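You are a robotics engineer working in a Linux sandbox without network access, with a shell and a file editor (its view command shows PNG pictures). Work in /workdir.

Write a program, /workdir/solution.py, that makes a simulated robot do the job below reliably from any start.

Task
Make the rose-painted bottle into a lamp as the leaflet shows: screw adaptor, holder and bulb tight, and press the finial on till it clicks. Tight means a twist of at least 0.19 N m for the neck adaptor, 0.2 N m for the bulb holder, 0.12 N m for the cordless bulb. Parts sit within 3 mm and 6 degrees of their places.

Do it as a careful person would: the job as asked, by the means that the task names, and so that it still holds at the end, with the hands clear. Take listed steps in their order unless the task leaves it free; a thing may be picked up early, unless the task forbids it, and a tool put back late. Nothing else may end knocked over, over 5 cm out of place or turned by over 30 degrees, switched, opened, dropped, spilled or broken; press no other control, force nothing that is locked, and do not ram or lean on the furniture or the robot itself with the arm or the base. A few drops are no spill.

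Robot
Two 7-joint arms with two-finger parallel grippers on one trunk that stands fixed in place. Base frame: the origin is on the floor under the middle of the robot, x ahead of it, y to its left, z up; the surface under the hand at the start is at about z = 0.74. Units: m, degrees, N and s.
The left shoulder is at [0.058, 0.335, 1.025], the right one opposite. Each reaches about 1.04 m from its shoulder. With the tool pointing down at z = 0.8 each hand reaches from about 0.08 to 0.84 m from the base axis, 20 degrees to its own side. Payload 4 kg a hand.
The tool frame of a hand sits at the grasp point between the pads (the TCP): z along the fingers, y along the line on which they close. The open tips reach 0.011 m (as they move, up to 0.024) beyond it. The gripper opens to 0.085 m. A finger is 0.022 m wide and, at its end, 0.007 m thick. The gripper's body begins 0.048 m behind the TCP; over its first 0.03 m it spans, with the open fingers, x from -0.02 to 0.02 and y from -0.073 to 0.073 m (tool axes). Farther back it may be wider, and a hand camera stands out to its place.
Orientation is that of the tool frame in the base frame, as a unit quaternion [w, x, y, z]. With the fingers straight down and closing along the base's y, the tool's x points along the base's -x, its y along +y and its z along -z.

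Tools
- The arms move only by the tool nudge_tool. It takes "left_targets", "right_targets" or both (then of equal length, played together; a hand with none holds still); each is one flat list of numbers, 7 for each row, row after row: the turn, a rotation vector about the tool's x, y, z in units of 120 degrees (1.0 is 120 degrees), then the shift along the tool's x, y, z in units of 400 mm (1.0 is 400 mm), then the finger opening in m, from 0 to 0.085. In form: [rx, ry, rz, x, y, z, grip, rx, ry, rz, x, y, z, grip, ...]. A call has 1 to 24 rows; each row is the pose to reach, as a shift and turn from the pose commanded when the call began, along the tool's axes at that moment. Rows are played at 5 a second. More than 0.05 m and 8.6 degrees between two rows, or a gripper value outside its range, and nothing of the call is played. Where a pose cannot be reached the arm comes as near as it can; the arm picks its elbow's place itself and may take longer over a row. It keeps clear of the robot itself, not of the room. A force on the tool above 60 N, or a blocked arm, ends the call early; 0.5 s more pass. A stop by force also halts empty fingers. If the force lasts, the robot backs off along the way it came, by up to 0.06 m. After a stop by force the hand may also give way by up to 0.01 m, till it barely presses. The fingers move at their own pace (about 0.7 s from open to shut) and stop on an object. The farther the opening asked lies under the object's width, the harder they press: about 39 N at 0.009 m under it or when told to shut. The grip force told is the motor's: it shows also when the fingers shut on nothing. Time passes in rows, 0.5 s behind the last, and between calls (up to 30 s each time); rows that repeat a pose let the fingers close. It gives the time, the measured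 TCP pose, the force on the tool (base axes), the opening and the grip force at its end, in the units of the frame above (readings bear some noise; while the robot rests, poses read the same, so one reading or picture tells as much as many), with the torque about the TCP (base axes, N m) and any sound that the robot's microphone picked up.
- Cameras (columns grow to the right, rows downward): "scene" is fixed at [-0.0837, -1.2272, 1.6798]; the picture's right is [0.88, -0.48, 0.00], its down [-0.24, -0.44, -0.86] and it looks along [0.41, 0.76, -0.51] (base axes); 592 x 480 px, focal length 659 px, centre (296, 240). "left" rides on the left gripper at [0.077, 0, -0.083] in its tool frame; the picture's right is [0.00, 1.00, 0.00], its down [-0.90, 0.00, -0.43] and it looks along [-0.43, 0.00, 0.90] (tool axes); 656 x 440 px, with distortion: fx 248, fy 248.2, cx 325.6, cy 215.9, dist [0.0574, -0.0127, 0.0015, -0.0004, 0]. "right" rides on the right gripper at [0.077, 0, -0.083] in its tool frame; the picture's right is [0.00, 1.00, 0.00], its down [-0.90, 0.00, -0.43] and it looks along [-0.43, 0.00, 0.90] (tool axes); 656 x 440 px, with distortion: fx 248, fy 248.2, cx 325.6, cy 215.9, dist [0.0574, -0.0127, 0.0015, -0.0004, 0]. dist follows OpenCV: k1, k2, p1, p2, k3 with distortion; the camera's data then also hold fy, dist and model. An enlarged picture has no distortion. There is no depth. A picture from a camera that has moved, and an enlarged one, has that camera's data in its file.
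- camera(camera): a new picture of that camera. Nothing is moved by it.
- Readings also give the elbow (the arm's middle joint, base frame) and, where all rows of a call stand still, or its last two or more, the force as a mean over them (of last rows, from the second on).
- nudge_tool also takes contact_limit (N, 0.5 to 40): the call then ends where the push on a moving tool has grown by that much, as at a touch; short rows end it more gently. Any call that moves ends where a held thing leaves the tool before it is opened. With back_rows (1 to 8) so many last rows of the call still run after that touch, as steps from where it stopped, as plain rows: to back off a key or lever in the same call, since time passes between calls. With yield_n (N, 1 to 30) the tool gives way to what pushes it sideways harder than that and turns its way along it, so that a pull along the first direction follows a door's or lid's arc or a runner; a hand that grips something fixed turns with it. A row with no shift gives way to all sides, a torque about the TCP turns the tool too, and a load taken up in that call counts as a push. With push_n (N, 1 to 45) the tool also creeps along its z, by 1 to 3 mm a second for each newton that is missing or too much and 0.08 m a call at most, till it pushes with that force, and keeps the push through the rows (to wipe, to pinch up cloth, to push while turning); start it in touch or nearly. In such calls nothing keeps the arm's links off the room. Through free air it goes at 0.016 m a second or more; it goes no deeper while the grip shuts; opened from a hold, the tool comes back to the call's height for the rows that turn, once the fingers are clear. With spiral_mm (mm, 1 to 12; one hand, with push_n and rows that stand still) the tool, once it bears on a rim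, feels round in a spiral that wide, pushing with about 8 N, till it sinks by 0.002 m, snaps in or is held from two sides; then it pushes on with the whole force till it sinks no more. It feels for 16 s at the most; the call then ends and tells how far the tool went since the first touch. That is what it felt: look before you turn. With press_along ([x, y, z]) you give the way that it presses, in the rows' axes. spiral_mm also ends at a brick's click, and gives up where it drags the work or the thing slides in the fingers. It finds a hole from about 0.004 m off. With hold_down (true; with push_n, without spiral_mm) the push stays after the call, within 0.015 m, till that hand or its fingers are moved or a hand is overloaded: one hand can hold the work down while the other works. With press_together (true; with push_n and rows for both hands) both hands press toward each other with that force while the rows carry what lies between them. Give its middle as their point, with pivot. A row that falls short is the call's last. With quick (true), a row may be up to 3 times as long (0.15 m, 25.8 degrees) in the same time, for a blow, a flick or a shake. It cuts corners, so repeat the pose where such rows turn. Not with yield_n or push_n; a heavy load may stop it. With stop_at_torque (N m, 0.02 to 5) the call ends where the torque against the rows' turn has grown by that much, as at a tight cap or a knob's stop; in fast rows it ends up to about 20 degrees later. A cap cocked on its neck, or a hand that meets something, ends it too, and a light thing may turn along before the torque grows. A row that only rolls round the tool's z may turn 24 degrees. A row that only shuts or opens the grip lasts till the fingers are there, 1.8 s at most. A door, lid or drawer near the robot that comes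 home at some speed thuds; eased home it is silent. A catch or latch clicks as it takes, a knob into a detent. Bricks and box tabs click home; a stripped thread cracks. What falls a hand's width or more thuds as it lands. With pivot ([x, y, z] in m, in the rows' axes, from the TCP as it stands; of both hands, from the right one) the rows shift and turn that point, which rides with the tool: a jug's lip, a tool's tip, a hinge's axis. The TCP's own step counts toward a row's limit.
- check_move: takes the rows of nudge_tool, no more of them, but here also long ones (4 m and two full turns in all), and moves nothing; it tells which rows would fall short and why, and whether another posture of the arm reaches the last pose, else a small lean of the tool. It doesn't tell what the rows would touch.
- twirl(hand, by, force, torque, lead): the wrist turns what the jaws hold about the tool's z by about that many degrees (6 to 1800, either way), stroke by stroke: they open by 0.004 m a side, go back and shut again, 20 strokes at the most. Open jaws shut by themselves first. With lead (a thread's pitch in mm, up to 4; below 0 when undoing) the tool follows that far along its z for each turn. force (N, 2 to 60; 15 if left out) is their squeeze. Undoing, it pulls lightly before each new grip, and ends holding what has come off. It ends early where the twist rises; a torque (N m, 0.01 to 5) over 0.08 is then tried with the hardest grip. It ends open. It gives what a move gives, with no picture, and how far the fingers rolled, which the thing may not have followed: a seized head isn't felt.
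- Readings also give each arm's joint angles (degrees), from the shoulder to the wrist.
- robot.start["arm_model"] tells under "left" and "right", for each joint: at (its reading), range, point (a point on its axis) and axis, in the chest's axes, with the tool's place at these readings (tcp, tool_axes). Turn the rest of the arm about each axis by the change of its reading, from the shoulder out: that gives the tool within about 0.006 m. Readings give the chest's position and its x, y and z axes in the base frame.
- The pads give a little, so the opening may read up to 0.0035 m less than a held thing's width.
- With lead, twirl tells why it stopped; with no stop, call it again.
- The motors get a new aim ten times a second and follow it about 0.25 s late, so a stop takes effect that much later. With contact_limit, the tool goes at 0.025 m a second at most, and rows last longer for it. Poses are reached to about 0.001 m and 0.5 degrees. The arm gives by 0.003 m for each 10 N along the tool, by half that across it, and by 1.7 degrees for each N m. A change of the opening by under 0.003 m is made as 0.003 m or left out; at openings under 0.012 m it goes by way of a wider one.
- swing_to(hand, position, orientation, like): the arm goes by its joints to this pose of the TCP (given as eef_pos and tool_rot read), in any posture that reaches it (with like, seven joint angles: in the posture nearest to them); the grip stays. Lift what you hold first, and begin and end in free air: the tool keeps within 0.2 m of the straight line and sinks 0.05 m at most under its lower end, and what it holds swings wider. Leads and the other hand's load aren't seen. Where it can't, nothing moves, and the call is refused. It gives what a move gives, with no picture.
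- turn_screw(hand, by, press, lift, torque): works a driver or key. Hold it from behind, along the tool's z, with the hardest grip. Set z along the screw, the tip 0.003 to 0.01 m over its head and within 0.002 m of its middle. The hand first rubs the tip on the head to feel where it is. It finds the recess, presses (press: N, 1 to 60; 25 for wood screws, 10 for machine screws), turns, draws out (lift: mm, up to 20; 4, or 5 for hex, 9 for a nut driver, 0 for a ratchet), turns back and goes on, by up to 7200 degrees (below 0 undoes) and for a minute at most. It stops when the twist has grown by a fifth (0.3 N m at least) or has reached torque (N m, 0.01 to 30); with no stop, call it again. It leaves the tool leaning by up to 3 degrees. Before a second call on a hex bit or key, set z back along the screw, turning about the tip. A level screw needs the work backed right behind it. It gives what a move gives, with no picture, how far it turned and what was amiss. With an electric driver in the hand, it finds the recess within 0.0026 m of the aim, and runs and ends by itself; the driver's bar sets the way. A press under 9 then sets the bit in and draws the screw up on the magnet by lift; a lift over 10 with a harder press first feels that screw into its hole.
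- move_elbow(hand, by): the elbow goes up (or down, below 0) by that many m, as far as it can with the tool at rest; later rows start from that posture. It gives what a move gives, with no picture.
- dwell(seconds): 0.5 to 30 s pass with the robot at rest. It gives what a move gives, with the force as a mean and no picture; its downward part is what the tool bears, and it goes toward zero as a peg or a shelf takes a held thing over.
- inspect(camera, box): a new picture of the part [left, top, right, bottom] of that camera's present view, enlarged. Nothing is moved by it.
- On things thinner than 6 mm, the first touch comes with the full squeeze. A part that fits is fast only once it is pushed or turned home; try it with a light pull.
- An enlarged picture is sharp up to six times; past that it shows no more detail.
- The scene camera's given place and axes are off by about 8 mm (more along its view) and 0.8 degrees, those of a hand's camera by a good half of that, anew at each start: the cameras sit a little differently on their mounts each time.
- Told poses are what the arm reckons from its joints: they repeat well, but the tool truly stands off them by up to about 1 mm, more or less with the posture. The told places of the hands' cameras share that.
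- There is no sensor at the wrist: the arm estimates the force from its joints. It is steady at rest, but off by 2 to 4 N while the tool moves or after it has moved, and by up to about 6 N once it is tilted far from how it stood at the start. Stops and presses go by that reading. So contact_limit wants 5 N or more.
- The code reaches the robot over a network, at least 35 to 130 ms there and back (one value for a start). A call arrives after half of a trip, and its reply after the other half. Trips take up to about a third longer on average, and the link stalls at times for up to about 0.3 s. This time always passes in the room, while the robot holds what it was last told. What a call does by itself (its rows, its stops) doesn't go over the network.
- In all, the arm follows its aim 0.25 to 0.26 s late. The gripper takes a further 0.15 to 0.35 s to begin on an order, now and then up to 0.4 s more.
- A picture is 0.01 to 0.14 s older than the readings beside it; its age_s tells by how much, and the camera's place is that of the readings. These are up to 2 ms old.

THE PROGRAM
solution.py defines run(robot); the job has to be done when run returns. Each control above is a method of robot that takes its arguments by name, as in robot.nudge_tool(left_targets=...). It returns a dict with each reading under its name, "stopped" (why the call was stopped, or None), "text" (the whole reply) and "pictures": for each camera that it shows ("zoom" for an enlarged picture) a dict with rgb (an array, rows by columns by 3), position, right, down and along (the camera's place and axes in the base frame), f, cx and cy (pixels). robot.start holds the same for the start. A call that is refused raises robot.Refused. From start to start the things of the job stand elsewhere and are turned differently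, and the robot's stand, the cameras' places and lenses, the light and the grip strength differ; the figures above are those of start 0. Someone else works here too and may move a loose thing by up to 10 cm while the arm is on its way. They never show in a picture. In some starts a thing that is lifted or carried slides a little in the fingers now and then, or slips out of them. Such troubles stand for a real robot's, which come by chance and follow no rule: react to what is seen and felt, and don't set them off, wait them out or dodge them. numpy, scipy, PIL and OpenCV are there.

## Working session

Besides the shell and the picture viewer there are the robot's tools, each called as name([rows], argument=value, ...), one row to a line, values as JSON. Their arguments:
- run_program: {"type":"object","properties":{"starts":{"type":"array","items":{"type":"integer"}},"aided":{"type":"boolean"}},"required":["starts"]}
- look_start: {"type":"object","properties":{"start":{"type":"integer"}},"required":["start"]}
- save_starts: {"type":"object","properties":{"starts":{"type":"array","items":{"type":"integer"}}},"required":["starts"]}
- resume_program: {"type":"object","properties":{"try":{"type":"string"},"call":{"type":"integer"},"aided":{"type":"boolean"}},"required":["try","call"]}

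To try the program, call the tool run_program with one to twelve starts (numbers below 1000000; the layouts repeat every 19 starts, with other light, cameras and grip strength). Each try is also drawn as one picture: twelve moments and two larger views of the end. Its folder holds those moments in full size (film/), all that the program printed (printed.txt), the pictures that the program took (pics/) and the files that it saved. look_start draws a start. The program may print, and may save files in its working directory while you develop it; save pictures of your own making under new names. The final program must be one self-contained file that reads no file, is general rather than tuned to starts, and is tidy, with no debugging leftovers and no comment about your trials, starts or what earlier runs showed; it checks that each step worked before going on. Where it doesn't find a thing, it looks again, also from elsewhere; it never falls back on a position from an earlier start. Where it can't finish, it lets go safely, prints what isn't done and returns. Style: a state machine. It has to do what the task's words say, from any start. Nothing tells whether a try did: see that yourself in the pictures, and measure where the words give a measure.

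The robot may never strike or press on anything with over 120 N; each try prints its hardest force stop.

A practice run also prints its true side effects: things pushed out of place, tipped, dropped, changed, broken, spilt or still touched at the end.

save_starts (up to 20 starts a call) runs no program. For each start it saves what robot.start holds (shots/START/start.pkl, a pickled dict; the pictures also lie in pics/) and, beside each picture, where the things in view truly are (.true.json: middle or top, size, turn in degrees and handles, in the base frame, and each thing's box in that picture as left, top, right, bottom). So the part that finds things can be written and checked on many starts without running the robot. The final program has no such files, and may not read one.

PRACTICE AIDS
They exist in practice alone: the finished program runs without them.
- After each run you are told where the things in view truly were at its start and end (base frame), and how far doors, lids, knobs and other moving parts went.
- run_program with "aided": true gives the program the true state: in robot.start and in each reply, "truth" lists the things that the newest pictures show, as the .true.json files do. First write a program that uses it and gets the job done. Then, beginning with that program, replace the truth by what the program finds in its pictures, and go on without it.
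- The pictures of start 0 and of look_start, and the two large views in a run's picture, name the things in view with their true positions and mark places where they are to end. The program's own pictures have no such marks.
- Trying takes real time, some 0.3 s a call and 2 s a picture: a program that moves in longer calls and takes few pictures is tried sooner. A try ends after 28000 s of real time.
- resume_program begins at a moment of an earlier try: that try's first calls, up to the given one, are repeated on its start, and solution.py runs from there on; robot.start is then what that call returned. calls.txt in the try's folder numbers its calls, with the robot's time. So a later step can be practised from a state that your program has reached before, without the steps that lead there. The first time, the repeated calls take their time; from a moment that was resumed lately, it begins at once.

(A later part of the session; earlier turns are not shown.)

```bash
cd /workdir; cat src/i_plan.py src/j_job.py
```

```text
# ---------------------------------------------------------------- grasps

ROUND, SQUARE, TWO_WAYS = range(0, 360, 15), range(0, 360, 90), (0, 180)
ANY_TILT = range(-165, 181, 15)
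STAND_OFF, LIFT, HOVER = 0.04, 0.06, 0.012


class Grip:
    """Ways to pinch a part at a point (mm): the width there, the opening to come with, how far the fingertips may go past
    the point, and the tool's tilts and yaws in the part's frame. A tilt above 0 puts the camera on top."""

    def __init__(self, kind, point, width, opening, bites, tilts=ANY_TILT, yaws=ROUND):
        self.kind, self.point, self.width, self.opening = kind, np.array(point) * MM, width * MM, opening * MM
        self.bites, self.tilts, self.yaws = bites, tilts, yaws

    def choices(self):
        """Tool poses in the part's frame (yaws, choices, 4, 4), and the cost and the tilt of each choice."""
        tools, costs, tilts = [], [], []
        for tilt, bite, aside in itertools.product(self.tilts, self.bites, (0, -4, 4)):
            R = rot(Y, tilt) @ DOWN
            tool = pose(self.point - R @ (aside * MM, 0, tip(self.width) - bite * MM), R)
            balls = np.concatenate([hand_balls(self.opening), hand_balls(self.width)[PAD_BALLS:]])
            path = np.array([tool @ along(-back) for back in (0, 0.015, 0.03)])
            if (clearance(self.kind.body, apply(path, balls[:, :3])) - balls[:, 3]).min() > 1.5 * MM:
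                tools.append(tool)
                costs.append(1.5 * (1 - bite / max(self.bites)) ** 2 + 0.1 * abs(aside))
                tilts.append(tilt)
        return np.array([pose(R=rot(UP, yaw)) @ np.array(tools) for yaw in self.yaws]), np.array(costs), np.array(tilts)


GRIPS = [
    Grip(BOTTLE, (0, 0, 142), 26.5, 50, (18,), range(-30, 46, 15)),
    Grip(BOTTLE, (0, 0, 62), 58, 85, (12, 17, 22), (45, 60, 75, 90, 105, -60, -75, -90)),
    Grip(ADAPTOR, (0, 0, 8.5), 35, 49, (5, 8, 11)),
    Grip(DISH, (0, 0, 5.5), 42, 54, (2, 3, 4.3)),
    Grip(BLACK_BEAD, (0, 0, 6.5), 29, 41, (2.5, 4, 5.3)),
    Grip(WHITE_BEAD, (0, 0, 6.5), 29, 41, (2.5, 4, 5.3)),
    Grip(BASE, (0, 36.25, 13), 9.5, 22, (3, 5, 7.5), yaws=SQUARE),
    Grip(BASE, (0, -36.25, 13), 9.5, 22, (3, 5, 7.5), yaws=SQUARE),
    Grip(HOLDER, (0, 0, 26), 30, 42, (4, 7, 10)),
    Grip(BULB, (0, 0, 35.3), 35, 48, (5, 8, 11)),
    Grip(PANEL, (0, 0, 79), 3, 17, (8, 12), yaws=TWO_WAYS),
    Grip(ROOF, (0, 0, 28), 22, 36, (3, 5, 7.5)),
    Grip(FINIAL, (0, 0, 16), 20, 32, (2.5, 4, 6, 8)),
]


def hand_cost(world, tools, grip, without=()):
    """The cost of coming to each tool pose with the open hand and closing it there: 0 with ample room, infinite with none."""
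    wide, shut = hand_balls(grip.opening), hand_balls(grip.width)[:PAD_BALLS]
    balls = np.concatenate([shut, wide] + [wide[PAD_BALLS - 8:] - (0, 0, back, 0) for back in (0.02, 0.04)])
    behind = np.maximum(tip(grip.width) - np.r_[shut[:, 2], wide[:, 2], np.tile(wide[PAD_BALLS - 8:, 2], 2)], 0)
    cost = np.full(len(tools), np.inf)
    able = (world.room(apply(tools, shut[:, :3]), without) - shut[:, 3]).min(-1, initial=1) > 0.6 * MM
    centres = apply(tools[able], balls[:, :3])
    tight = (world.room(centres, without) - balls[:, 3] - 0.02 * behind).min(-1, initial=1)
    ample = ((world.room(centres + 5 * MM * UP, without) - balls[:, 3]) / (5 * MM + 0.1 * behind)).min(-1, initial=1)
    clutter = (world.clutter(centres) - balls[:, 3]).min(-1, initial=1)
    cost[able] = np.where(tight > 0.5 * MM, 4 * (1 - ample) ** 2 + 40 * np.maximum(0.01 - clutter, 0), np.inf)
    return cost


def place_costs(arm, grip, tools, rise, shy=False, haste=0.0, without=()):
    """For tool poses at which a part sits in its place: the posture at the given height over it, and the cost."""
    cost = hand_cost(arm.world, tools, grip, without) + 0.3 * (angle(tools[:, :3, 2], -UP) / 45) ** 2 + 1.5 * np.maximum(-tools[:, 2, 0], 0)
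    q, able = np.zeros((len(tools), 7)), np.isfinite(cost)
    if able.any():
        paths = np.stack([shifted(tools[able], (rise + 0.01) * UP), tools[able], tools[able] @ along(-STAND_OFF)], 1)
        q[able], effort = arm.postures(paths, shy, haste)
        cost[able] += effort
        if shy:
            balls = hand_balls(grip.opening)
            room = (clearance(arm.other.body(), apply(paths, balls[:, :3]), 0.13) - balls[:, 3]).min((-1, -2))
            cost[able] += np.where(room > 0.02, 4 * ramp(-room, -0.06, -0.02), np.inf)
    return q, cost


Way = collections.namedtuple('Way', 'cost arm grip tool q')


def best_way(arms, part, seats, rise, haste=0.3, avoid=()):
    """The best arm and grasp (tool pose in the part's frame) to take a part and bring it to one of its seats."""
    world, best = arms[0].world, Way(np.inf, *[None] * 4)
    gap = world.room(apply(part.pose, part.kind.skin), [part]).min()
    rested = shifted(part.pose, -np.clip(gap, -3 * MM, 3 * MM) * UP * (part.kind is not PANEL))
    for grip in (grip for grip in GRIPS if grip.kind is part.kind):
        tools, costs, tilts = grip.choices
        picks = rested @ tools
        lean = angle(picks[..., :3, 2], -UP)
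        cost = np.where(lean < 62, costs + 0.6 * (lean / 45) ** 2, np.inf)
        for failed in avoid:
            cost += 2 * (angle(picks[..., :3, 0], failed[:3, 0]) < 25)
        able = np.isfinite(cost)
        cost[able] += hand_cost(world, picks[able], grip, [part])
        able = np.isfinite(cost).any(0)
        some = seats[::1 + len(seats) // 8, None] @ tools[0, able]
        cost[:, able] += 0.5 * hand_cost(world, some.reshape(-1, 4, 4), grip, [part]).reshape(some.shape[:2]).min(0)
        short = [(yaw, np.flatnonzero(tilts == tilt)[cost[yaw, tilts == tilt].argmin()]) for yaw in range(len(tools)) for tilt in set(tilts)]
        short = sorted((k for k in short if np.isfinite(cost[k])), key=lambda k: cost[k])[:120]
        for arm in arms if short else ():
            at = np.array([picks[k] for k in short])
            q, effort = arm.postures(np.stack([at @ along(-STAND_OFF), at, shifted(at, LIFT * UP)], 1), False, haste)
            placing = {}
            for n in np.argsort(effort + [cost[k] for k in short]):
                k = short[n]
                if effort[n] + cost[k] < best.cost:
                    if k[1] not in placing:
                        placing[k[1]] = place_costs(arm, grip, seats @ tools[0, k[1]], rise)[1].min()
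                    if effort[n] + cost[k] + placing[k[1]] < best.cost:
                        best = Way(effort[n] + cost[k] + placing[k[1]], arm, grip, tools[k], q[n])
    return best


def vantages(arm, base, like, points, others):
    """Two tool poses near the base pose that show the points well and from different sides, the nearer one last."""
    shifts = grid((0.06, 0.06, 0.03), 0.03) + 0.03 * UP
    tools, balls = shifted(base, shifts), arm.balls()

    def room(poses):
        return arm.room(apply(poses, balls[:, :3]), balls[:, 3]).min(-1)

    least = min(room(base) - MM, 0.015)
    local = apply(np.linalg.inv(tools), points)
    sight = apply(inv(arm.mount), local)
    seen = (np.abs(sight[..., :2]) < sight[..., 2:] * (1.0, 0.75)).all(-1)
    seen &= ~hidden(arm.own(), local.reshape(-1, 3), arm.mount[:3, 3]).reshape(seen.shape)
    eyes = (tools @ arm.mount)[:, :3, 3]
    worth = np.array([(mask & ~hidden(others, points, eye)).mean() for mask, eye in zip(seen, eyes)])
    worth = worth / max(worth.max(), 0.1)
    able = arm.reaches(tools, like) & (np.minimum(room(tools), room(shifted(base, shifts / 2))) > least) | (norm(shifts) == 0)
    last = np.where(able, worth - 4 * norm(shifts), -9).argmax()
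    able &= room(shifted(base, (shifts + shifts[last]) / 2)) > least
    parallax = angle(eyes - points.mean(0), eyes[last] - points.mean(0))
    first = np.where(able, worth * (0.4 + 0.6 * ramp(parallax, 0, 25)) - 1.5 * norm(shifts), -9).argmax()
    return tools[[first, last]]
# ---------------------------------------------------------------- the job

class Step:
    """One step of the leaflet: a part, the kind it goes on, its seat there (mm), how far above the seat it begins to enter
    and comes to rest by itself (mm), the yaws it may have, and for a thread the twist to reach (N m)."""

    def __init__(self, kind, on, seat, rise, rest=0.0, yaws=ROUND, twist=None, turn=0):
        self.kind, self.on, self.rise, self.rest, self.yaws, self.twist = kind, on, rise * MM, rest * MM, yaws, twist
        self.seat = pose(R=rot(UP, turn)) @ pose(np.array(seat) * MM)


STEPS = [
    Step(BOTTLE, FOOT, (0, 0, 12), 16),
    Step(ADAPTOR, BOTTLE, (0, 0, 137), 13, 6, twist=0.3),
    Step(DISH, ADAPTOR, (0, 0, 17), 63),
    Step(BLACK_BEAD, ADAPTOR, (0, 0, 25.5), 54.5),
    Step(WHITE_BEAD, ADAPTOR, (0, 0, 38.5), 41.5),
    Step(BLACK_BEAD, ADAPTOR, (0, 0, 51.5), 28.5),
    Step(BASE, ADAPTOR, (0, 0, 64.5), 15.5),
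    Step(HOLDER, ADAPTOR, (0, 0, 68), 12, 6, twist=0.3),
    Step(BULB, HOLDER, (0, 0, 23), 11, 8, twist=0.2),
    *(Step(PANEL, BASE, (0, 36.15, 3.5), 14.1, yaws=TWO_WAYS, turn=turn) for turn in SQUARE),
    Step(ROOF, BASE, (0, 0, 84.5), 7, yaws=SQUARE),
    Step(FINIAL, ROOF, (0, 0, 33), 8),
]
RESTS = {FOOT: [0], BOTTLE: [0, 90], ROOF: [0], BASE: [0], ADAPTOR: [101], DISH: [0], HOLDER: [0], BULB: [72],
         WHITE_BEAD: [0], BLACK_BEAD: [0], FINIAL: [90]}
SURVEY = [(0.42, 0.08), (0.66, 0.1), (0.64, 0.36), (0.4, 0.34)]
THREAD_GRIPS = {
    ADAPTOR: Grip(ADAPTOR, (0, 0, 14), 35, 46, (3.5,), (0,)),
    HOLDER: Grip(HOLDER, (0, 0, 26), 30, 41, (8,), (0,)),
    BULB: Grip(BULB, (0, 0, 35.3), 35, 46, (10,), (0,)),
}
STEADY_GRIP = Grip(BOTTLE, (0, 0, 65), 58, 85, (20,), (75, 90))


class Job:
    """The state machine. Each state is a method that returns the next one."""

    def __init__(self, robot):
        self.robot = robot
        self.world = World([step.kind for step in STEPS] + [FOOT])
        self.arms = [Arm(robot, name, self.world) for name in ('right', 'left')]
        self.arms[0].other, self.arms[1].other = self.arms[::-1]
        self.index, self.arm, self.grip, self.helper, self.troubles = 0, None, None, None, 0

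    def run(self):
        state = self.survey
        while state:
            try:
                state = state()
            except (Trouble, self.robot.Refused) as trouble:
                print(f'{self.part.kind.name}: {trouble}')
                state = self.recover

    @property
    def step(self):
        return STEPS[self.index]

    @property
    def part(self):
        return self.world.parts[self.index]

    def first(self, kind):
        return next(part for part in self.world.parts if part.kind is kind)

    def seats(self, above=2 * MM):
        """The poses that the part of this step may have, a little above where it comes to rest in the lamp."""
        seat = self.first(self.step.on).pose @ self.step.seat @ along(self.step.rest + above)
        return np.array([seat @ pose(R=rot(UP, yaw)) for yaw in self.step.yaws])

    # States

    def survey(self):
        """Calibrates the hand cameras, and finds board, parts and clutter."""
        world, views = self.world, []
        for arm in self.arms:
            arm.other.park()
            trust, own = 0, []
            for x, y in SURVEY:
                arm.overlook(np.array([x, y * arm.side, TABLE]), 0.43)
                if trust < 0.88:
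                    mount, hue, score = calibrate(arm.shoot((140, 205, 510, 440)), arm.opening)
                    if score > trust:
                        arm.mount, grey, trust = mount, hue, score
                own.append(arm.look())
            arm.wood = wood_hue(own, grey)
            for view in own:
                view.wood = arm.wood
            views += own
        board = find_board(views, (0.15, -0.65), (0.9, 0.65))
        if board.score < 0.55:
            raise Trouble('the rack with the panels is not to be seen')
        world.board = board.pose
        for part, slot in zip((part for part in world.parts if part.kind is PANEL), RACK):
            part.pose = world.board @ slot
        low, high = world.board[:3, 3] + (-0.27, -0.58, 0), world.board[:3, 3] + (0.36, 0.58, 0)
        for least, kind in itertools.product((0.65, 0.42), RESTS):
            for part in world.parts:
                if part.kind is kind and part.pose is None:
                    found = search(kind, views, world, low, high, RESTS[kind])
                    if found and found[0].score > least:
                        part.pose = found[0].pose
        world.map_clutter(views)
        return self.pick

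    def pick(self):
        """Looks closely at the part of this step, takes it and lifts it."""
        part, rise = self.part, self.step.rise + HOVER
        if part.pose is None:
            raise Trouble('not found')
        way = best_way(self.arms, part, self.seats(), rise)
        if way.arm is None:
            raise Trouble('no way to take it')
        arm = self.arm = way.arm
        if self.helper is arm or self.helper and not self.step.twist:
            self.dismiss_helper()
        if not self.helper:
            arm.other.park()
        for _ in range(3):
            arm.set_grip(way.grip.opening)
            planned = part.pose @ way.tool
            if not self.locate(arm, part, planned @ along(-STAND_OFF), way.q):
                raise Trouble('it is not where it was')
            way = best_way([arm], part, self.seats(), rise, haste=2.0)
            if way.arm is None:
                raise Trouble('no way to take it')
            distance, turn = apart(planned, part.pose @ way.tool)
            if distance < 0.025 and turn < 25 and way.grip.opening == arm.grip:
                break
        self.grip, tool = way.grip, part.pose @ way.tool
        self.take(arm, way.grip, tool, way.q)
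        arm.part, arm.hold, part.pose = part, inv(arm.pose) @ part.pose, None
        arm.move(shifted(arm.pose, LIFT * UP), row=0.015)
        self.check_hold(arm)
        return self.place

    def place(self):
        """Brings the part over its place, lines it up there and lowers it till it rests."""
        arm, part, step, mate = self.arm, self.part, self.step, self.first(self.step.on)
        q, cost = place_costs(arm, self.grip, self.seats(5 * MM) @ inv(arm.hold), step.rise + HOVER, True, 0.3)
        if not np.isfinite(cost.min()):
            raise Trouble('no way to put it in its place')
        seat = step.seat @ pose(R=rot(UP, step.yaws[cost.argmin()]))

        def over(height):
            return mate.pose @ seat @ along(height) @ inv(arm.hold)

        def height():
            return (inv(mate.pose @ seat) @ arm.pose @ arm.hold)[2, 3]

        if not self.locate(arm, mate, over(step.rise + HOVER), q[cost.argmin()]):
            raise Trouble(f'the {mate.kind.name} is not where it was')
        arm.move(over(step.rise + HOVER))
        self.check_hold(arm)
        arm.move(over(step.rise + 3 * MM), within=0.25 * MM)
        arm.feel(over(step.rise - 4 * MM), row=MM)
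        print('entry', height() / MM, step.rise / MM, arm.force)
        if height() > step.rise - 2.5 * MM:
            raise Trouble('it does not enter')
        if height() > step.rest + 8 * MM:
            arm.feel(over(step.rest + 3 * MM))
        arm.feel(over(step.rest - 4 * MM), row=MM)
        print('rest', height() / MM, step.rest / MM, arm.force)
        if abs(height() - step.rest) > 5 * MM:
            raise Trouble('it does not go home')
        part.pose, part.mounted = mate.pose @ seat @ along(step.rest), True
        self.let_go(arm, self.grip)
        return self.screw if step.twist else self.check

    def screw(self):
        """Takes the part from above and twirls it tight, while the other hand steadies the bottle."""
        part, step, grip = self.part, self.step, THREAD_GRIPS[self.part.kind]
        tools = grip.choices[0][:, 0]
        ways = []
        for arm in self.arms:
            q, cost = place_costs(arm, grip, part.pose @ tools, 0.02, haste=0.3, without=[part])
            cost = cost + (arm is not self.arm) + np.abs(q[:, 6]) / 200
            ways.append(Way(cost.min(), arm, grip, tools[cost.argmin()], q[cost.argmin()]))
        way = min(ways, key=lambda way: way.cost)
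        if not np.isfinite(way.cost):
            raise Trouble('no way to turn it')
        arm = self.arm = way.arm
        if self.helper is arm:
            self.dismiss_helper()
        if not self.helper and norm(arm.other.pose[:3, 3] - part.middle) < 0.3:
            arm.other.park()
        arm.set_grip(grip.opening)
        arm.travel(part.pose @ way.tool @ along(-STAND_OFF), way.q)
        self.steady(arm.other)
        if not self.locate(arm, part, part.pose @ way.tool @ along(-0.025), way.q):
            raise Trouble('it is not where it was')
        self.take(arm, grip, part.pose @ way.tool, arm.q)
        for _ in range(3):
            reply = arm.call('twirl', hand=arm.name, by=1080, force=25, torque=step.twist, lead=3)
            if reply['stopped']:
                break
        self.let_go(arm, grip)
        self.helper.set_grip(WIDE)
        part.pose = self.first(step.on).pose @ step.seat
        return self.check

    def check(self):
        """Looks whether the part sits in its place."""
        part, arm = self.part, self.arm
        others = self.world.body([part], part.middle)
        found = match(part.kind, [part.pose], [arm.look(apply(part.pose, part.kind.skin))], (MM, MM, 3 * MM), 2, 3 * MM, others)
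        print('check', found.score, apart(found.pose, part.pose))
        self.index += 1
        return self.pick if self.index < len(STEPS) else None

    def recover(self):
        return None

    # Skills

    def locate(self, arm, part, base, like):
        """Fits a part anew from two views near a tool pose; tells whether it was there."""
        kind, others, views = part.kind, self.world.body([part], part.middle), []
        points = apply(part.pose, kind.skin)
        if part.mounted and arm.part:
            points = points[kind.skin[:, 2] > kind.height - 0.04]
        points = points[clearance(others, points) > -MM][::1 + len(points) // 100]
        for tool in vantages(arm, base, like, points, others):
            arm.travel(tool, like)
            views.append(arm.look(points))
            found = self.refit(part, views[-1:], others)
            if found.score < 0.35:
                return False
        found = self.refit(part, views, others, found.pose)
        if part.mounted:
            self.world.shift_lamp(found.pose @ inv(part.pose))
        else:
            part.pose = found.pose if kind.sides else levelled(found.pose)
        return found.score > 0.35

    def refit(self, part, views, others, start=None):
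        """The best fit of a part near its last pose."""
        kind, start = part.kind, part.pose if start is None else start
        if part.mounted:
            found = match(kind, [start], views, 2 * MM, (0.3, 0.3, 5), 2 * MM, others)
            if kind.sides and found.score < 0.6:
                starts = [start @ pose(R=rot(UP, yaw)) for yaw in range(-42, 45, 6)]
                found = match(kind, starts, views, 2 * MM, (0.3, 0.3, 5), 3 * MM, others)
            return found
        found = match(kind, [start], views, 4 * MM, 10, 3 * MM, others)
        if found.score < 0.65:
            middle = apply(start, kind.middle)
            starts = [turned(start, rot(axis, a), middle) for axis in (X, Y, UP) for a in (-15, 15)] + [start]
            starts = [drawn(kind, T, views, grid((0.012, 0.012, 0), 0.0015), others) for T in starts]
            found = max(found, match(kind, starts, views, 4 * MM, 15, 3 * MM, others), key=lambda f: f.score)
        if angle(found.pose[:3, 2], UP) < 6:
            upright = turned(found.pose, align(found.pose[:3, 2], UP), apply(found.pose, kind.middle))
            level = match(kind, [upright], views, 4 * MM, (0.05, 0.05, 5), MM, others)
            found = level if level.score > found.score - 0.04 else found
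        return found

    def take(self, arm, grip, tool, like):
        """Comes down the tool's axis to a grasp and closes the hand."""
        arm.travel(tool @ along(-min(STAND_OFF, apart(arm.pose, tool)[0])), like)
        if arm.feel(tool) > 2 * MM:
            arm.slide(arm.pose @ along(-0.02))
            raise Trouble('the hand meets something')
        if apart(arm.pose, tool)[0] > 0.4 * MM:
            arm.slide(tool)
        arm.set_grip(0.0)
        print('grasp', arm.opening / MM, arm.force)
        if not -min(8 * MM, 0.9 * grip.width) < arm.opening - grip.width < 3 * MM:
            self.let_go(arm, grip)
            raise Trouble('the grasp missed')

    def let_go(self, arm, grip):
        arm.set_grip(grip.opening)
        arm.part = None
        arm.move(arm.pose @ along(-STAND_OFF), row=0.015)

    def check_hold(self, arm):
        """Measures how the part lies in the hand."""
        kind, view = arm.part.kind, arm.look_at_load()
        found = match(kind, [arm.hold], [view], (1.5 * MM, MM, MM), (2, 6, 2), 2 * MM)
        if found.score < 0.35:
            raise Trouble('it is not in the hand')
        arm.hold = found.pose

    def steady(self, arm):
        """Holds the bottle from the side, so that it cannot turn or tip."""
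        bottle = self.first(BOTTLE)
        if self.helper is not arm:
            tools = bottle.pose @ STEADY_GRIP.choices[0].reshape(-1, 4, 4)
            q, cost = arm.postures(np.stack([tools @ along(-0.07), tools], 1))
            cost = cost + hand_cost(self.world, tools, STEADY_GRIP, [bottle]) + np.tile(STEADY_GRIP.choices[1], len(ROUND))
            cost = cost + 1.5 * (1 + arm.side * tools[:, 1, 2]) - 3 * tools[:, 2, 2]
            if not np.isfinite(cost.min()):
                raise Trouble('no way to steady the bottle')
            tool = inv(bottle.pose) @ tools[cost.argmin()]
            arm.set_grip(WIDE)
            if not self.locate(arm, bottle, bottle.pose @ tool @ along(-0.07), q[cost.argmin()]):
                raise Trouble('the bottle is not where it was')
            arm.move(bottle.pose @ tool @ along(-0.06))
            self.helper = arm
            self.take(arm, STEADY_GRIP, bottle.pose @ tool, arm.q)
        else:
            arm.set_grip(0.0)

    def dismiss_helper(self):
        arm, self.helper = self.helper, None
        arm.set_grip(WIDE)
        arm.move(arm.pose @ along(-0.08))


def run(robot):
    Job(robot).run()
```

```bash
cd /workdir; cat dev/z_dev.py dev/build.py dev/ref.py dev/l.sh dev/v.py dev/f2.py dev/plan1.py
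```

```text
# ======== DEV ONLY ========
import pickle, time, base64, zlib, traceback, os
np.set_printoptions(precision=2, suppress=True, linewidth=200)
class Log:
    def __init__(s, robot):
        s.r=robot; s.start=robot.start; s.Refused=robot.Refused; s.n=SNAP['n'] if SNAP else 0; s.t=0; s.truth=[]; s.pics=0; s.wait=0
    def __getattr__(s, name):
        def f(**kw):
            t0=time.time(); s.n+=1
            r=getattr(s.r,name)(**kw); s.wait+=time.time()-t0
            s.t=r.get('t',s.t)
            if r.get('truth'): s.truth=r['truth']
            if name in('inspect','camera'): s.pics+=1
            extra=[l for l in r['text'].split('\n') if l and not l.startswith(('t:','left_','right_','chest','stopped','truth')) and 'joints allow' not in l] if name not in('inspect','camera') else []
            if r.get('stopped') or extra or VERBOSE:
                h=kw.get('hand') or kw.get('camera') or ('left' if 'left_targets' in kw else 'right')
                say(name,h,'STOP' if r.get('stopped') else '',(r.get('stopped') or '')[:150],extra,r.get(h+'_eef_pos'),'F',r.get(h+'_ft_force'),'M',r.get(h+'_moment'),'o',r.get(h+'_opening'))
            return r
        return f
VERBOSE=False
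_print=print
def say(*a):
    with open('log.txt','a') as f: _print(f'[{LOG.n} {LOG.t:.0f}s]',*[round(float(x),2) if isinstance(x,float) else x for x in a],file=f)
def print(*a):
    say('PRINT',*a)
    if len(a)==1: _print(f'[{LOG.n} {LOG.t:.0f}s]',*a,flush=True)
def overlay(view,body,others=()):
    im=(255*(view.rgb/255.)**0.7).astype(np.uint8); pts,n,rim=contour(body,view,others,300)
    for p,r in zip(view.project(pts),rim): cv2.circle(im,(int(round(p[0])),int(round(p[1]))),1,(255,0,0) if r else (0,255,255),-1)
    return im
def save(name,ims): cv2.imwrite(f'o{LOG.n:04d}_{name.replace(" ","_")}.jpg',np.hstack(ims)[...,::-1])
def true_of(kind,p):
    c=[t for t in LOG.truth if kind.name.split()[-1] in t['name'].split()[-1]]
    if not c: return ''
    t=min(c,key=lambda t:norm(p-t['centre'])); return f"true-fit {(t['centre']-p)*1e3} tilt {t['tilt']} yaw {t['yaw']}"
_match=match; LAST={}
def match(kind,starts,views,slack,tilt,reach,others=(),keep=2):
    f=_match(kind,starts,views,slack,tilt,reach,others,keep); LAST.update(kind=kind,views=views,others=others,fit=f,start=starts[0]); return f
def wrap(cls,name,after):
    old=getattr(cls,name)
    def new(self,*a,**k):
        before=dict(hold=a[0].hold if a and isinstance(a[0],Arm) else None)
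        try: r=old(self,*a,**k)
        except Trouble:
            after(self,None,before,*a); raise
        after(self,r,before,*a); return r
    setattr(cls,name,new)
def after_refit(job,f,b,part,views,others,start=None):
    m=apply(f.pose,part.kind.middle); d=(m-part.middle)*1e3
    say(' fit',part.kind.name,len(views),'score',f.score,f.points,'moved',d,'tilt',angle(f.pose[:3,2],UP),'yaw',bearing(f.pose[:3,0]),'spread',f.spread*1e3,true_of(part.kind,m) if len(views)>1 else '')
    if len(views)>1 or f.score<0.5: save(part.kind.name,[overlay(v,part.kind.at(f.pose),others) for v in views])
    if KEEP and len(views)>1: pickle.dump(dict(kind=part.kind.name,pose=f.pose,views=[(v.rgb,v.f,v.centre,v.camera,v.wood) for v in views],truth=LOG.truth),open(f'v{LOG.n:04d}.pkl','wb'))
def after_hold(job,r,b,arm):
    f=LAST['fit']; k=LAST['kind']; d=(apply(f.pose,k.middle)-apply(b['hold'],k.middle))*1e3
    say(' hold',k.name,'score',f.score,f.points,'moved',d,'turned',rotvec(f.pose[:3,:3]@b['hold'][:3,:3].T),'o',float(arm.opening)*1e3,'middle',apply(f.pose,k.middle)*1e3)
    save('hold_'+k.name,[overlay(v,k.at(f.pose)) for v in LAST['views']])
    if KEEP: pickle.dump(dict(kind=k.name,pose=f.pose,start=b['hold'],opening=arm.opening,views=[(v.rgb,v.f,v.centre,v.camera,v.wood) for v in LAST['views']]),open(f'h{LOG.n:04d}.pkl','wb'))
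KEEP=False
wrap(Job,'refit',after_refit); wrap(Job,'check_hold',after_hold)
_best=best_way
def best_way(arms,part,*a,**k):
    t0=time.time(); w=_best(arms,part,*a,**k)
    if w.arm: T=part.pose@w.tool; say(' way',part.kind.name,w.arm.name,'cost',float(w.cost),'lean',float(angle(T[:3,2],-UP)),'tilt',float(angle(w.tool[:3,2],-UP)*np.sign(w.tool[2,0]+1e-6)),'q',w.q.round(),'cpu',time.time()-t0)
    return w
_cal=calibrate
def calibrate(p,o):
    M,g,s=_cal(p,o); F=inv(MOUNT)@M; say(' calibrate',s,np.radians(rotvec(F[:3,:3]))*1e3,F[:3,3]*1e3); return M,g,s
_route=Arm.route
def route(self,goal):
    t0=time.time(); r=_route(self,goal)
    if len(r)>2 or time.time()-t0>1: say(' route',self.name,len(r),'cpu',time.time()-t0)
    return r
Arm.route=route
ALL=GRIPS+list(THREAD_GRIPS.values())
def snapshot(job,state):
    W=job.world; arm=lambda a:None if a is None else job.arms.index(a)
    plain={k:v for k,v in vars(job).items() if k not in('robot','world','arms','arm','grip','helper') and not callable(v)}
    d=dict(n=LOG.n,state=state,plain=plain,arm=arm(job.arm),helper=arm(job.helper),grip=None if job.grip is None else ALL.index(job.grip),board=W.board,
        heights=(W.field<0).sum(2).astype(np.uint8),parts=[{k:v for k,v in vars(p).items() if k!='kind'} for p in W.parts],
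        arms=[dict(q=a.q,pose=a.pose,opening=a.opening,mount=a.mount,wood=a.wood,bias=a.bias,grip=a.grip,hold=a.hold,part=None if a.part is None else W.parts.index(a.part)) for a in job.arms],
        start={**{k:v for k,v in LOG.start.items() if k not in('pictures','truth','text')},'pictures':{h:{**{k:v for k,v in LOG.start['pictures'][h].items()},'rgb':np.zeros((440,656,3),np.uint8)} for h in('left','right')}})
    open(f's{LOG.n:04d}_{job.index}_{state}.snap','wb').write(zlib.compress(pickle.dumps(d)))
def restore(job,d):
    W=job.world; arm=lambda i:None if i is None else job.arms[i]
    vars(job).update(d['plain']); job.arm=arm(d['arm']); job.helper=arm(d['helper']); job.grip=None if d['grip'] is None else ALL[d['grip']]; W.board=d['board']
    solid=np.arange(W.CELLS[2])<d['heights'][...,None]; W.field=(ndimage.distance_transform_edt(~solid)-ndimage.distance_transform_edt(solid))*W.STEP
    for p,v in zip(W.parts,d['parts']): vars(p).update(v)
    for a,v in zip(job.arms,d['arms']): vars(a).update(v); a.part=None if v['part'] is None else W.parts[v['part']]
    job.arms[0].call('dwell',seconds=0.5)
def experiment(job): return 'go on'
STOP_AT=None
def run(robot):
    global LOG
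    LOG=Log(robot); t0=time.time()
    if SNAP: LOG.start=SNAP['start']
    job=Job(LOG); first=SNAP['state'] if SNAP else 'survey'
    if SNAP: restore(job,SNAP)
    def staged(name,old):
        def new():
            if LOG.n and (not SNAP or LOG.n>SNAP['n']+1): snapshot(job,name)
            if STOP_AT==(job.index,name): return None
            say('==',name,job.index,job.part.kind.name if job.index<len(STEPS) else '',f'real {time.time()-t0:.0f} wait {LOG.wait:.0f}')
            r=old()
            if name=='survey': say('parts',[(p.kind.name,p.middle.round(3).tolist() if p.pose is not None else None) for p in job.world.parts if p.kind is not PANEL])
            return r
        return new
    for name in STATES: setattr(job,name,staged(name,getattr(job,name)))
    if first!='survey': job.survey=getattr(job,first)
    try:
        if experiment(job)=='go on': job.run()
    except Exception: traceback.print_exc(file=__import__('sys').stdout)
    print(f'END index {job.index} real {time.time()-t0:.0f} wait {LOG.wait:.0f} pics {LOG.pics}')
STATES=[n for n in('survey','find','pick','place','screw','press','check','recover','finish','inspect','regrasp','give_up') if hasattr(Job,n)]
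"""build.py [final] [snap=PATH] [x=FILE] [stop=INDEX,STATE] [set=CODE]"""
import sys,glob,base64
a=dict((x.split('=',1)+[''])[:2] for x in sys.argv[1:])
s='\n\n'.join(open(f).read().rstrip('\n')+'\n' for f in sorted(glob.glob('/workdir/src/*.py')))
if 'final' not in a:
    s+=open('/workdir/dev/z_dev.py').read()
    if 'snap' in a:
        f=glob.glob(a['snap']); assert len(f)==1,f
        s+=f"\nSNAP=pickle.loads(zlib.decompress(base64.b64decode({base64.b64encode(open(f[0],'rb').read())!r})))\n"; print(f[0])
    else: s+='\nSNAP=None\n'
    if 'x' in a: s+=open(a['x']).read()
    if 'stop' in a: i,n=a['stop'].split(','); s+=f"\nSTOP_AT=({i},{n!r})\n"
    if 'set' in a: s+='\n'+a['set']+'\n'
open('/workdir/solution.py','w').write(s); compile(s,'solution.py','exec'); print(len(s.split('\n')),'lines')
exec(open('/workdir/dev/prof.py').read())
def pk(run,name):
    d=pickle.load(open(glob.glob(f'/workdir/runs/{run}*/{name}.pkl')[0],'rb')); V=[]
    for rgb,f,c,cam,wood in d['views']:
        v=View(dict(rgb=rgb,f=f,cx=c[0]+.5,cy=c[1]+.5),cam,hand_solids(d['opening']) if 'opening' in d else (),wood); V.append(v)
    return d,V
import zlib
def snap(run,pat): return pickle.loads(zlib.decompress(open(sorted(glob.glob(f'/workdir/runs/{run}*/{pat}'))[0],'rb').read()))
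def raw(run,k,hand,S=None):
    S=S or snap(run,'s*.snap'); a=S['arms'][hand=='left']
    p=loadpic(sorted(glob.glob(f'/workdir/runs/{run}*/pics/*zoom.png'))[k][:-4]); return View(p,told(p)@inv(MOUNT)@a['mount'],(),a['wood'])
class Fake:
    Refused=KeyError
    def __init__(s,start): s.start=start
def job_of(run,pat):
    d=snap(run,pat); job=Job(Fake(d['start'])); W=job.world; arm=lambda i:None if i is None else job.arms[i]
    ALL=GRIPS+list(THREAD_GRIPS.values())
    vars(job).update(d['plain']); job.arm=arm(d['arm']); job.helper=arm(d['helper']); job.grip=None if d['grip'] is None else ALL[d['grip']]; W.board=d['board']
    solid=np.arange(W.CELLS[2])<d['heights'][...,None]; W.field=(ndimage.distance_transform_edt(~solid)-ndimage.distance_transform_edt(solid))*W.STEP
    for p,v in zip(W.parts,d['parts']): vars(p).update(v)
    for a,v in zip(job.arms,d['arms']): vars(a).update(v); a.part=None if v['part'] is None else W.parts[v['part']]
    return job
#!/bin/bash
cat /workdir/runs/$1*/log.txt | grep -v ' route' | sed 's/the force on the tool changed by as much as was asked; the commanded pose now lies on the row.s line[^[]*//' | cut -c1-${2:-230}
import sys,glob,cv2,numpy as np
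# v.py run pattern... : stack overlays into view/a.png
run=glob.glob(f'/workdir/runs/{sys.argv[1]}*')[0]; sc=float(sys.argv[2]); tiles=[]
for p in sys.argv[3:]:
    for f in sorted(glob.glob(f'{run}/{p}')):
        im=cv2.imread(f)
        for x in range(0,im.shape[1],656):
            t=im[:,x:x+656].copy(); cv2.putText(t,f.split('/')[-1][:28],(4,22),0,0.75,(0,255,255),2); tiles.append(cv2.resize(t,(int(656*sc),int(444*sc)),interpolation=cv2.INTER_AREA))
cols=min(len(tiles),int(1500/(656*sc)))
while len(tiles)%cols: tiles.append(np.zeros_like(tiles[0]))
cv2.imwrite('/workdir/view/a.png',np.vstack([np.hstack(tiles[i:i+cols]) for i in range(0,len(tiles),cols)]))
exec(open('/workdir/dev/off.py').read())
KINDS=[(FOOT,'lamp foot',[0]),(BOTTLE,'lamp bottle',[0,90]),(ROOF,'shade roof',[0]),(BASE,'shade base',[0]),(ADAPTOR,'neck adaptor',[101]),(DISH,'brass dish',[0]),
 (HOLDER,'bulb holder',[0]),(BULB,'cordless bulb',[72]),(WHITE_BEAD,'wooden bead',[0]),(BLACK_BEAD,'wooden bead',[0]),(BLACK_BEAD,'wooden bead',[0]),(FINIAL,'finial',[90])]
for s in map(int,sys.argv[1:]):
    S=survey_views(s); T=truth(s); c=np.mean([t['centre'] for t in T if 'panel' in t['name']],0)+[0,.31,-.047]
    t0=time.time()
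    W=World([k[0] for k in KINDS]+[PANEL]*4); b=find_board(S,(0.15,-0.65),(0.9,0.3)); W.board=b.pose if b.score>0.6 else pose(c)
    for p,R in zip(W.parts[-4:],RACK): p.pose=W.board@R
    line=[f'board {((W.board[:3,3]-c)*1e3).round(1)} {bearing(W.board[:3,0]):.1f}']
    for part,(kind,name,tilts) in zip(W.parts,KINDS):
        F=search(kind,S,W,(c[0]-0.26,c[1]-0.55,0),(c[0]+0.33,c[1]+0.55,0),tilts)
        out=[]
        for f in F[:2]:
            m=apply(f.pose,kind.middle); d=[(norm(m-t['centre']),t) for t in T]; d,t=min(d,key=lambda x:x[0])
            tl=angle(f.pose[:3,2],UP)
            out.append(f"{f.score:.2f}"+(f"[{d*1e3:.0f},{tl-t['tilt']:.0f}]" if t['name']==name and d<0.02 else f"({t['name'].split()[-1] if d<0.03 else '-'})"))
        if F and F[0].score>0.4: part.pose=levelled(F[0].pose) if not kind.sides else F[0].pose
        line.append(kind.name.split()[-1][:3]+' '+' '.join(out))
    t1=time.time(); W.map_clutter(S)
    pickle.dump(dict(board=W.board,poses=[(p.kind.name,p.pose) for p in W.parts],field=W.field.astype(np.float32)),open(f'/tmp/world{s}.pkl','wb'))
    print(s,round(t1-t0),round(time.time()-t1),' | '.join(line))
exec(open('/workdir/dev/off.py').read())
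class Fake:
    Refused=KeyError
    def __init__(s,n): s.start=pickle.load(open(f'/workdir/shots/{n}/start.pkl','rb'))
for s in map(int,sys.argv[1:]):
    job=Job(Fake(s)); W0=world(s); W=job.world; W.board=W0.board; W.field=W0.field.astype(float)
    pool=list(W0.parts)
    for p in W.parts:
        o=next(x for x in pool if x.kind is p.kind); pool.remove(o); p.pose=o.pose
    f=W.parts[-1]; f.pose=pose((*f.pose[:2,3],BOARD_TOP)); line=[]; t0=time.time()
    for i,step in enumerate(STEPS):
        job.index=i; p=job.part
        if p.pose is not None:
            if angle(p.pose[:3,2],UP)<14: p.pose=turned(p.pose,align(p.pose[:3,2],UP),p.middle)
            elif not p.kind.sides: p.pose=levelled(p.pose)
            w=best_way(job.arms,p,job.seats(),step.rise+HOVER)
            if w.arm is None: line.append(f'{p.kind.name[-4:]} NONE')
            else: line.append(f"{p.kind.name[-4:]} {w.arm.name[0]}{w.cost:.1f} {angle((p.pose@w.tool)[:3,2],-UP):.0f}/{angle(w.tool[:3,2],-UP)*np.sign(w.tool[2,0]+1e-6):.0f}")
        p.pose=job.seats()[0]; p.mounted=True
        if step.twist:
            g=THREAD_GRIPS[p.kind]; line[-1]+=' T'+','.join(f'{place_costs(a,g,p.pose@g.choices[0][:,0],0.02,without=[p])[1].min():.1f}' for a in job.arms)
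    print(s,f.pose[:2,3].round(2),round(time.time()-t0),'|'.join(line))
```

```bash
cd /workdir; dev/l.sh 025 200 | tail -60; ls runs/025_start0 | head -80; cat dev/off.py
```

```text
[420 889s]  way panel right cost 0.37 lean 15.0 tilt 15.0 q [-33.  49. -55.  87.  27.  59.  67.] cpu 0.09
[424 900s]  fit panel 1 score 0.95 94 moved [-0.12  1.21 -1.11] tilt 0.0 yaw 89.97 spread 0.49 
[426 901s]  fit panel 1 score 0.93 191 moved [-0.11  1.49 -0.41] tilt 0.0 yaw 89.91 spread 0.72 
[426 901s]  fit panel 2 score 0.94 284 moved [-0.12  1.2  -1.08] tilt 0.01 yaw 89.95 spread 0.32 true-fit [-0.91 -0.7   1.08] tilt 0 yaw -90.0
[426 901s]  way panel right cost 0.16 lean 15.0 tilt 15.0 q [-33.  49. -55.  87.  28.  59.  67.] cpu 0.08
[430 907s] PRINT grasp 2.9 [1.  0.9 0. ]
[432 908s]  hold panel score 0.94 57 moved [ 0.16 -0.1  -0.49] turned [-0.02  0.21 -0.18] o 2.9 middle [-8.22  0.01 46.36]
[432 908s] == place 10 panel real 107 wait 105
[434 911s]  fit shade base 1 score 0.68 47 moved [ 1.8   1.38 -1.34] tilt 0.15 yaw 12.91 spread 0.67 
[436 912s]  fit shade base 1 score 0.82 40 moved [ 1.46  1.57 -1.07] tilt 0.16 yaw 12.89 spread 0.51 
[436 912s]  fit shade base 2 score 0.74 87 moved [ 1.62  1.51 -1.22] tilt 0.15 yaw 12.93 spread 0.43 true-fit [-1.18  0.    1.09] tilt 0 yaw -77.0
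[438 914s]  hold panel score 0.98 54 moved [ 0.2  -0.05 -0.22] turned [ 0.15 -0.13  0.07] o 2.9 middle [-8.02 -0.04 46.14]
[443 919s] PRINT entry 10.48 14.1 [1.5 0.9 0.2]
[445 922s] PRINT rest 0.69 0.0 [0.  1.6 6.2]
[448 926s] == check 10 panel real 153 wait 150
[449 926s] PRINT check 0.45 (np.float64(0.0023097125413333217), np.float64(3.3588143949672955))
[449 926s] == pick 11 panel real 154 wait 151
[449 926s]  way panel right cost 0.23 lean 15.0 tilt 15.0 q [-19.  44. -28.  79.   5.  59.  85.] cpu 0.09
[453 931s]  fit panel 1 score 0.94 94 moved [ 0.1   1.15 -1.44] tilt 0.0 yaw 90.0 spread 0.51 
[455 933s]  fit panel 1 score 0.95 191 moved [-0.37  1.13 -0.34] tilt 0.0 yaw 89.92 spread 0.72 
[455 933s]  fit panel 2 score 0.94 285 moved [-0.31  1.02 -0.6 ] tilt 0.0 yaw 89.94 spread 0.35 true-fit [-0.72 -0.56  0.6 ] tilt 0 yaw -90.0
[455 933s]  way panel right cost 0.11 lean 15.0 tilt 15.0 q [-18.  44. -28.  80.   5.  59.  85.] cpu 0.08
[459 938s] PRINT grasp 2.9 [ 0.4  2.  -0.4]
[461 939s]  hold panel score 0.94 54 moved [ 0.31  0.2  -0.19] turned [-0.05  0.04 -0.11] o 2.9 middle [-8.31 -0.02 46.18]
[461 939s] == place 11 panel real 173 wait 170
[464 947s]  fit shade base 1 score 0.79 52 moved [-1.48  1.29  0.3 ] tilt 0.12 yaw 13.02 spread 0.75 
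[466 948s]  fit shade base 1 score 0.84 36 moved [-1.73  1.11  0.49] tilt 0.12 yaw 12.95 spread 0.63 
[466 948s]  fit shade base 2 score 0.8 88 moved [-1.61  1.26  0.14] tilt 0.09 yaw 13.02 spread 0.54 true-fit [ 0.43 -1.25  0.95] tilt 0 yaw -77.0
[468 950s]  hold panel score 0.9 55 moved [ 0.38 -0.09 -0.04] turned [0.06 0.54 0.06] o 2.9 middle [-7.93 -0.1  46.14]
[473 955s] PRINT entry 10.69 14.1 [0.6 1.5 1.2]
[475 958s] nudge_tool right STOP stopped in row 7 (right hand): [] [0.5909, 0.0089, 1.0577] F [1.1, 1.0, 3.4] M [-0.23, 0.33, -0.1] o 0.0
[475 958s] PRINT rest 1.48 0.0 [1.1 1.  3.4]
[477 960s] == check 11 panel real 223 wait 219
[478 960s] PRINT check 0.17 (np.float64(0.001720119550565372), np.float64(2.0144677887576186))
[478 960s] == pick 12 panel real 224 wait 220
[478 960s]  way panel right cost 0.87 lean 30.0 tilt 30.0 q [  13.   57.  -24.   59.   46.   87. -130.] cpu 0.11
[482 968s]  fit panel 1 score 0.95 84 moved [-0.04  2.22 -1.79] tilt 0.0 yaw 89.89 spread 0.71 
[484 969s]  fit panel 1 score 0.91 87 moved [-0.34  2.29 -0.71] tilt 0.0 yaw 89.88 spread 0.7 
[484 969s]  fit panel 2 score 0.92 171 moved [-0.3   2.38 -1.19] tilt 0.0 yaw 89.91 spread 0.39 true-fit [-0.72 -1.95  1.18] tilt 0 yaw -90.0
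[484 969s]  way panel right cost 0.56 lean 30.0 tilt 30.0 q [  13.   57.  -24.   58.   45.   87. -130.] cpu 0.09
[487 974s] PRINT grasp 2.9 [0.4 2.1 0.6]
[489 975s]  hold panel score 0.89 55 moved [-0.03  0.02  0.24] turned [-0.14 -0.56  0.07] o 2.9 middle [-17.13  -0.11  42.79]
[489 975s] == place 12 panel real 246 wait 242
[492 987s]  fit shade base 1 score 0.81 44 moved [ 1.24 -1.01 -0.23] tilt 0.06 yaw 12.53 spread 0.61 
[494 988s]  fit shade base 1 score 0.83 29 moved [ 0.9  -0.66 -0.47] tilt 0.08 yaw 12.62 spread 0.7 
[494 988s]  fit shade base 2 score 0.79 73 moved [ 1.05 -0.84 -0.32] tilt 0.1 yaw 12.68 spread 0.49 true-fit [-0.61 -1.41  1.26] tilt 0 yaw -77.0
[496 989s]  hold panel score 0.85 55 moved [ 0.09 -0.3   0.02] turned [0.36 0.15 0.15] o 2.9 middle [-17.04  -0.41  42.81]
[501 994s] PRINT entry 9.71 14.1 [-0.7  0.6  1. ]
[503 997s] PRINT rest 0.69 0.0 [-0.5  1.2  4.7]
[506 1002s] == check 12 panel real 309 wait 304
[507 1002s] PRINT check 0.25 (np.float64(0.0015365039587301765), np.float64(1.670111473194027))
[507 1002s] == pick 13 roof real 310 wait 305
[507 1002s]  way roof left cost 0.5 lean 14.8 tilt 15.0 q [-40.  52. -53.  92.  40.  46.  22.] cpu 0.54
[512 1013s]  fit roof 1 score 0.92 102 moved [-0.04 -0.76  0.95] tilt 0.0 yaw -0.11 spread 0.33 
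[514 1015s]  fit roof 1 score 0.86 106 moved [ 0.35 -0.98  1.22] tilt 0.0 yaw -0.07 spread 0.29 
[514 1015s]  fit roof 2 score 0.88 208 moved [ 0.14 -0.86  0.9 ] tilt 0.0 yaw -0.08 spread 0.24 true-fit [-0.57 -0.45 -1.07] tilt 0 yaw -90.0
[514 1015s]  way roof left cost 0.36 lean 15.0 tilt 15.0 q [-40.  52. -53.  93.  40.  46.  22.] cpu 0.39
[518 1020s] PRINT grasp 21.6 [-1.7  0.9  2.2]
[520 1022s]  hold roof score 0.91 75 moved [ 0.35 -0.7  -0.16] turned [0.08 0.05 0.01] o 21.6 middle [-1.09 -0.02 25.44]
[520 1022s] PRINT END index 13 real 337 wait 330 pics 31
calls.txt
film
film.png
h0403.pkl
h0410.pkl
h0432.pkl
h0438.pkl
h0461.pkl
h0468.pkl
h0489.pkl
h0496.pkl
h0520.pkl
log.txt
o0398_panel.jpg
o0403_hold_panel.jpg
o0408_shade_base.jpg
o0410_hold_panel.jpg
o0426_panel.jpg
o0432_hold_panel.jpg
o0436_shade_base.jpg
o0438_hold_panel.jpg
o0455_panel.jpg
o0461_hold_panel.jpg
o0466_shade_base.jpg
o0468_hold_panel.jpg
o0484_panel.jpg
o0489_hold_panel.jpg
o0494_shade_base.jpg
o0496_hold_panel.jpg
o0514_roof.jpg
o0520_hold_roof.jpg
pics
printed.txt
s0403_9_place.snap
s0419_9_check.snap
s0420_10_pick.snap
s0432_10_place.snap
s0448_10_check.snap
s0449_11_pick.snap
s0461_11_place.snap
s0477_11_check.snap
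s0478_12_pick.snap
s0489_12_place.snap
s0506_12_check.snap
s0507_13_pick.snap
s0520_13_place.snap
solution.py
v0398.pkl
v0408.pkl
v0426.pkl
v0436.pkl
v0455.pkl
v0466.pkl
v0484.pkl
v0494.pkl
v0514.pkl
import glob,pickle,json,time,sys,os
for f in sorted(glob.glob('/workdir/src/*.py')): exec(compile(open(f).read(),f,'exec'))
np.set_printoptions(precision=4, suppress=True, linewidth=170)
def told(p): return pose(p['position'],Rotation.from_matrix(np.array([p['right'],p['down'],p['along']]).T).as_matrix())
NOM=pose((0.0768,0,-0.0824),Rotation.from_matrix(np.array([[0,1,0],[-0.9030,0,-0.4296],[-0.4296,0,0.9030]]).T).as_matrix())
def fixT(x): return pose(np.array(x[3:6])*MM,Rotation.from_rotvec(np.array(x[:3])*1e-3).as_matrix())
def survey_log(s): return pickle.load(open(glob.glob(f'/workdir/runs/0[01][089]_start{s}/log.pkl')[-1],'rb'))
def loadpic(path):
    p=json.load(open(path+'.json')); p['rgb']=cv2.imread(path+'.png')[...,::-1].copy(); return p
def overlay(view,body,others=(),img=None,col=(255,0,0),gamma=1.0,count=500):
    im=(255*(view.rgb/255.)**gamma).astype(np.uint8) if img is None else img
    pts,n,rim=contour(body,view,others,count)
    for p,r in zip(view.project(pts),rim): cv2.circle(im,(int(round(p[0])),int(round(p[1]))),0,col if r else (0,255,255),-1)
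    return im
def mont(ims,cols,path='/workdir/view/a.png',sc=1.0):
    L=[cv2.resize(i,None,fx=sc,fy=sc,interpolation=cv2.INTER_AREA) if sc!=1 else i for i in ims]
    h=max(i.shape[0] for i in L); w=max(i.shape[1] for i in L)
    L=[cv2.copyMakeBorder(i,0,h-i.shape[0],0,w-i.shape[1],0) for i in L]
    while len(L)%cols: L.append(np.zeros_like(L[0]))
    cv2.imwrite(path,np.vstack([np.hstack(L[i:i+cols]) for i in range(0,len(L),cols)])[...,::-1])
def truth(s):
    seen={}
    for cam in ['scene','left','right']:
        for t in json.load(open(f'/workdir/shots/{s}/pics/000_{cam}.true.json'))['things']: seen[(t['name'],tuple(t['centre']))]=t
    out=list(seen.values())
    if s==6: out.append(dict(name='wooden bead',centre=[0.223,0.17,0.749],tilt=25,yaw=0))
    return out
def plane(view,origin,ex,ey,ur,vr,ppm,gridmm=10,gamma=0.8):
    u=np.arange(ur[0],ur[1],1/ppm); v=np.arange(vr[1],vr[0],-1/ppm)
    P=np.array(origin)+u[None,:,None]*MM*np.array(ex)+v[:,None,None]*MM*np.array(ey)
    px=view.project(P); im=sample(view.rgb,px)*view.within(px)[...,None]; im=(255*(im/255.)**gamma).astype(np.uint8)
    for a in np.arange(np.ceil(ur[0]/gridmm)*gridmm,ur[1],gridmm):
        x=int(round((a-ur[0])*ppm)); im[::4,x:x+1]=(0,0,255); cv2.putText(im,str(int(a)),(x+1,10),0,0.33,(255,0,0),1)
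    for a in np.arange(np.ceil(vr[0]/gridmm)*gridmm,vr[1],gridmm):
        y=int(round((vr[1]-a)*ppm)); im[y:y+1,::4]=(0,0,255); cv2.putText(im,str(int(a)),(0,y-1),0,0.33,(255,0,0),1)
    return im
def survey_views(s):
    X=pickle.load(open('/workdir/dev/mounts.pkl','rb'))[1]
    return [View(l['pic'],told(l['pic'])@fixT(X[2*s+(l['hand']=='left')])) for l in survey_log(s) if l['tag']=='survey']
def survey_views(s):
    L=survey_log(s); out=[]
    for hand in('right','left'):
        l=[l for l in L if l['tag']=='fing' and l['hand']==hand][0]
        M,grey,sc=calibrate(l['pic'],l['read'][hand+'_opening'])
        V=[]
        for l in L:
            if l['tag']=='survey' and l['hand']==hand:
                tool=told(l['pic'])@inv(MOUNT); V.append(View(l['pic'],tool@M,moved(hand_solids(WIDE),tool)))
        w=wood_hue(V,grey)
        for v in V: v.wood=w; v.cal=(M,grey,sc)
        out+=V
    return out
def world(s):
    d=pickle.load(open(f'/tmp/world{s}.pkl','rb')); K={k.name:k for k in (FOOT,BOTTLE,ROOF,BASE,ADAPTOR,DISH,HOLDER,BULB,WHITE_BEAD,BLACK_BEAD,FINIAL,PANEL)}
    W=World([K[n] for n,_ in d['poses']]); W.board=d['board']; W.field=d['field']
    for p,(n,T) in zip(W.parts,d['poses']): p.pose=T
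    return W
```

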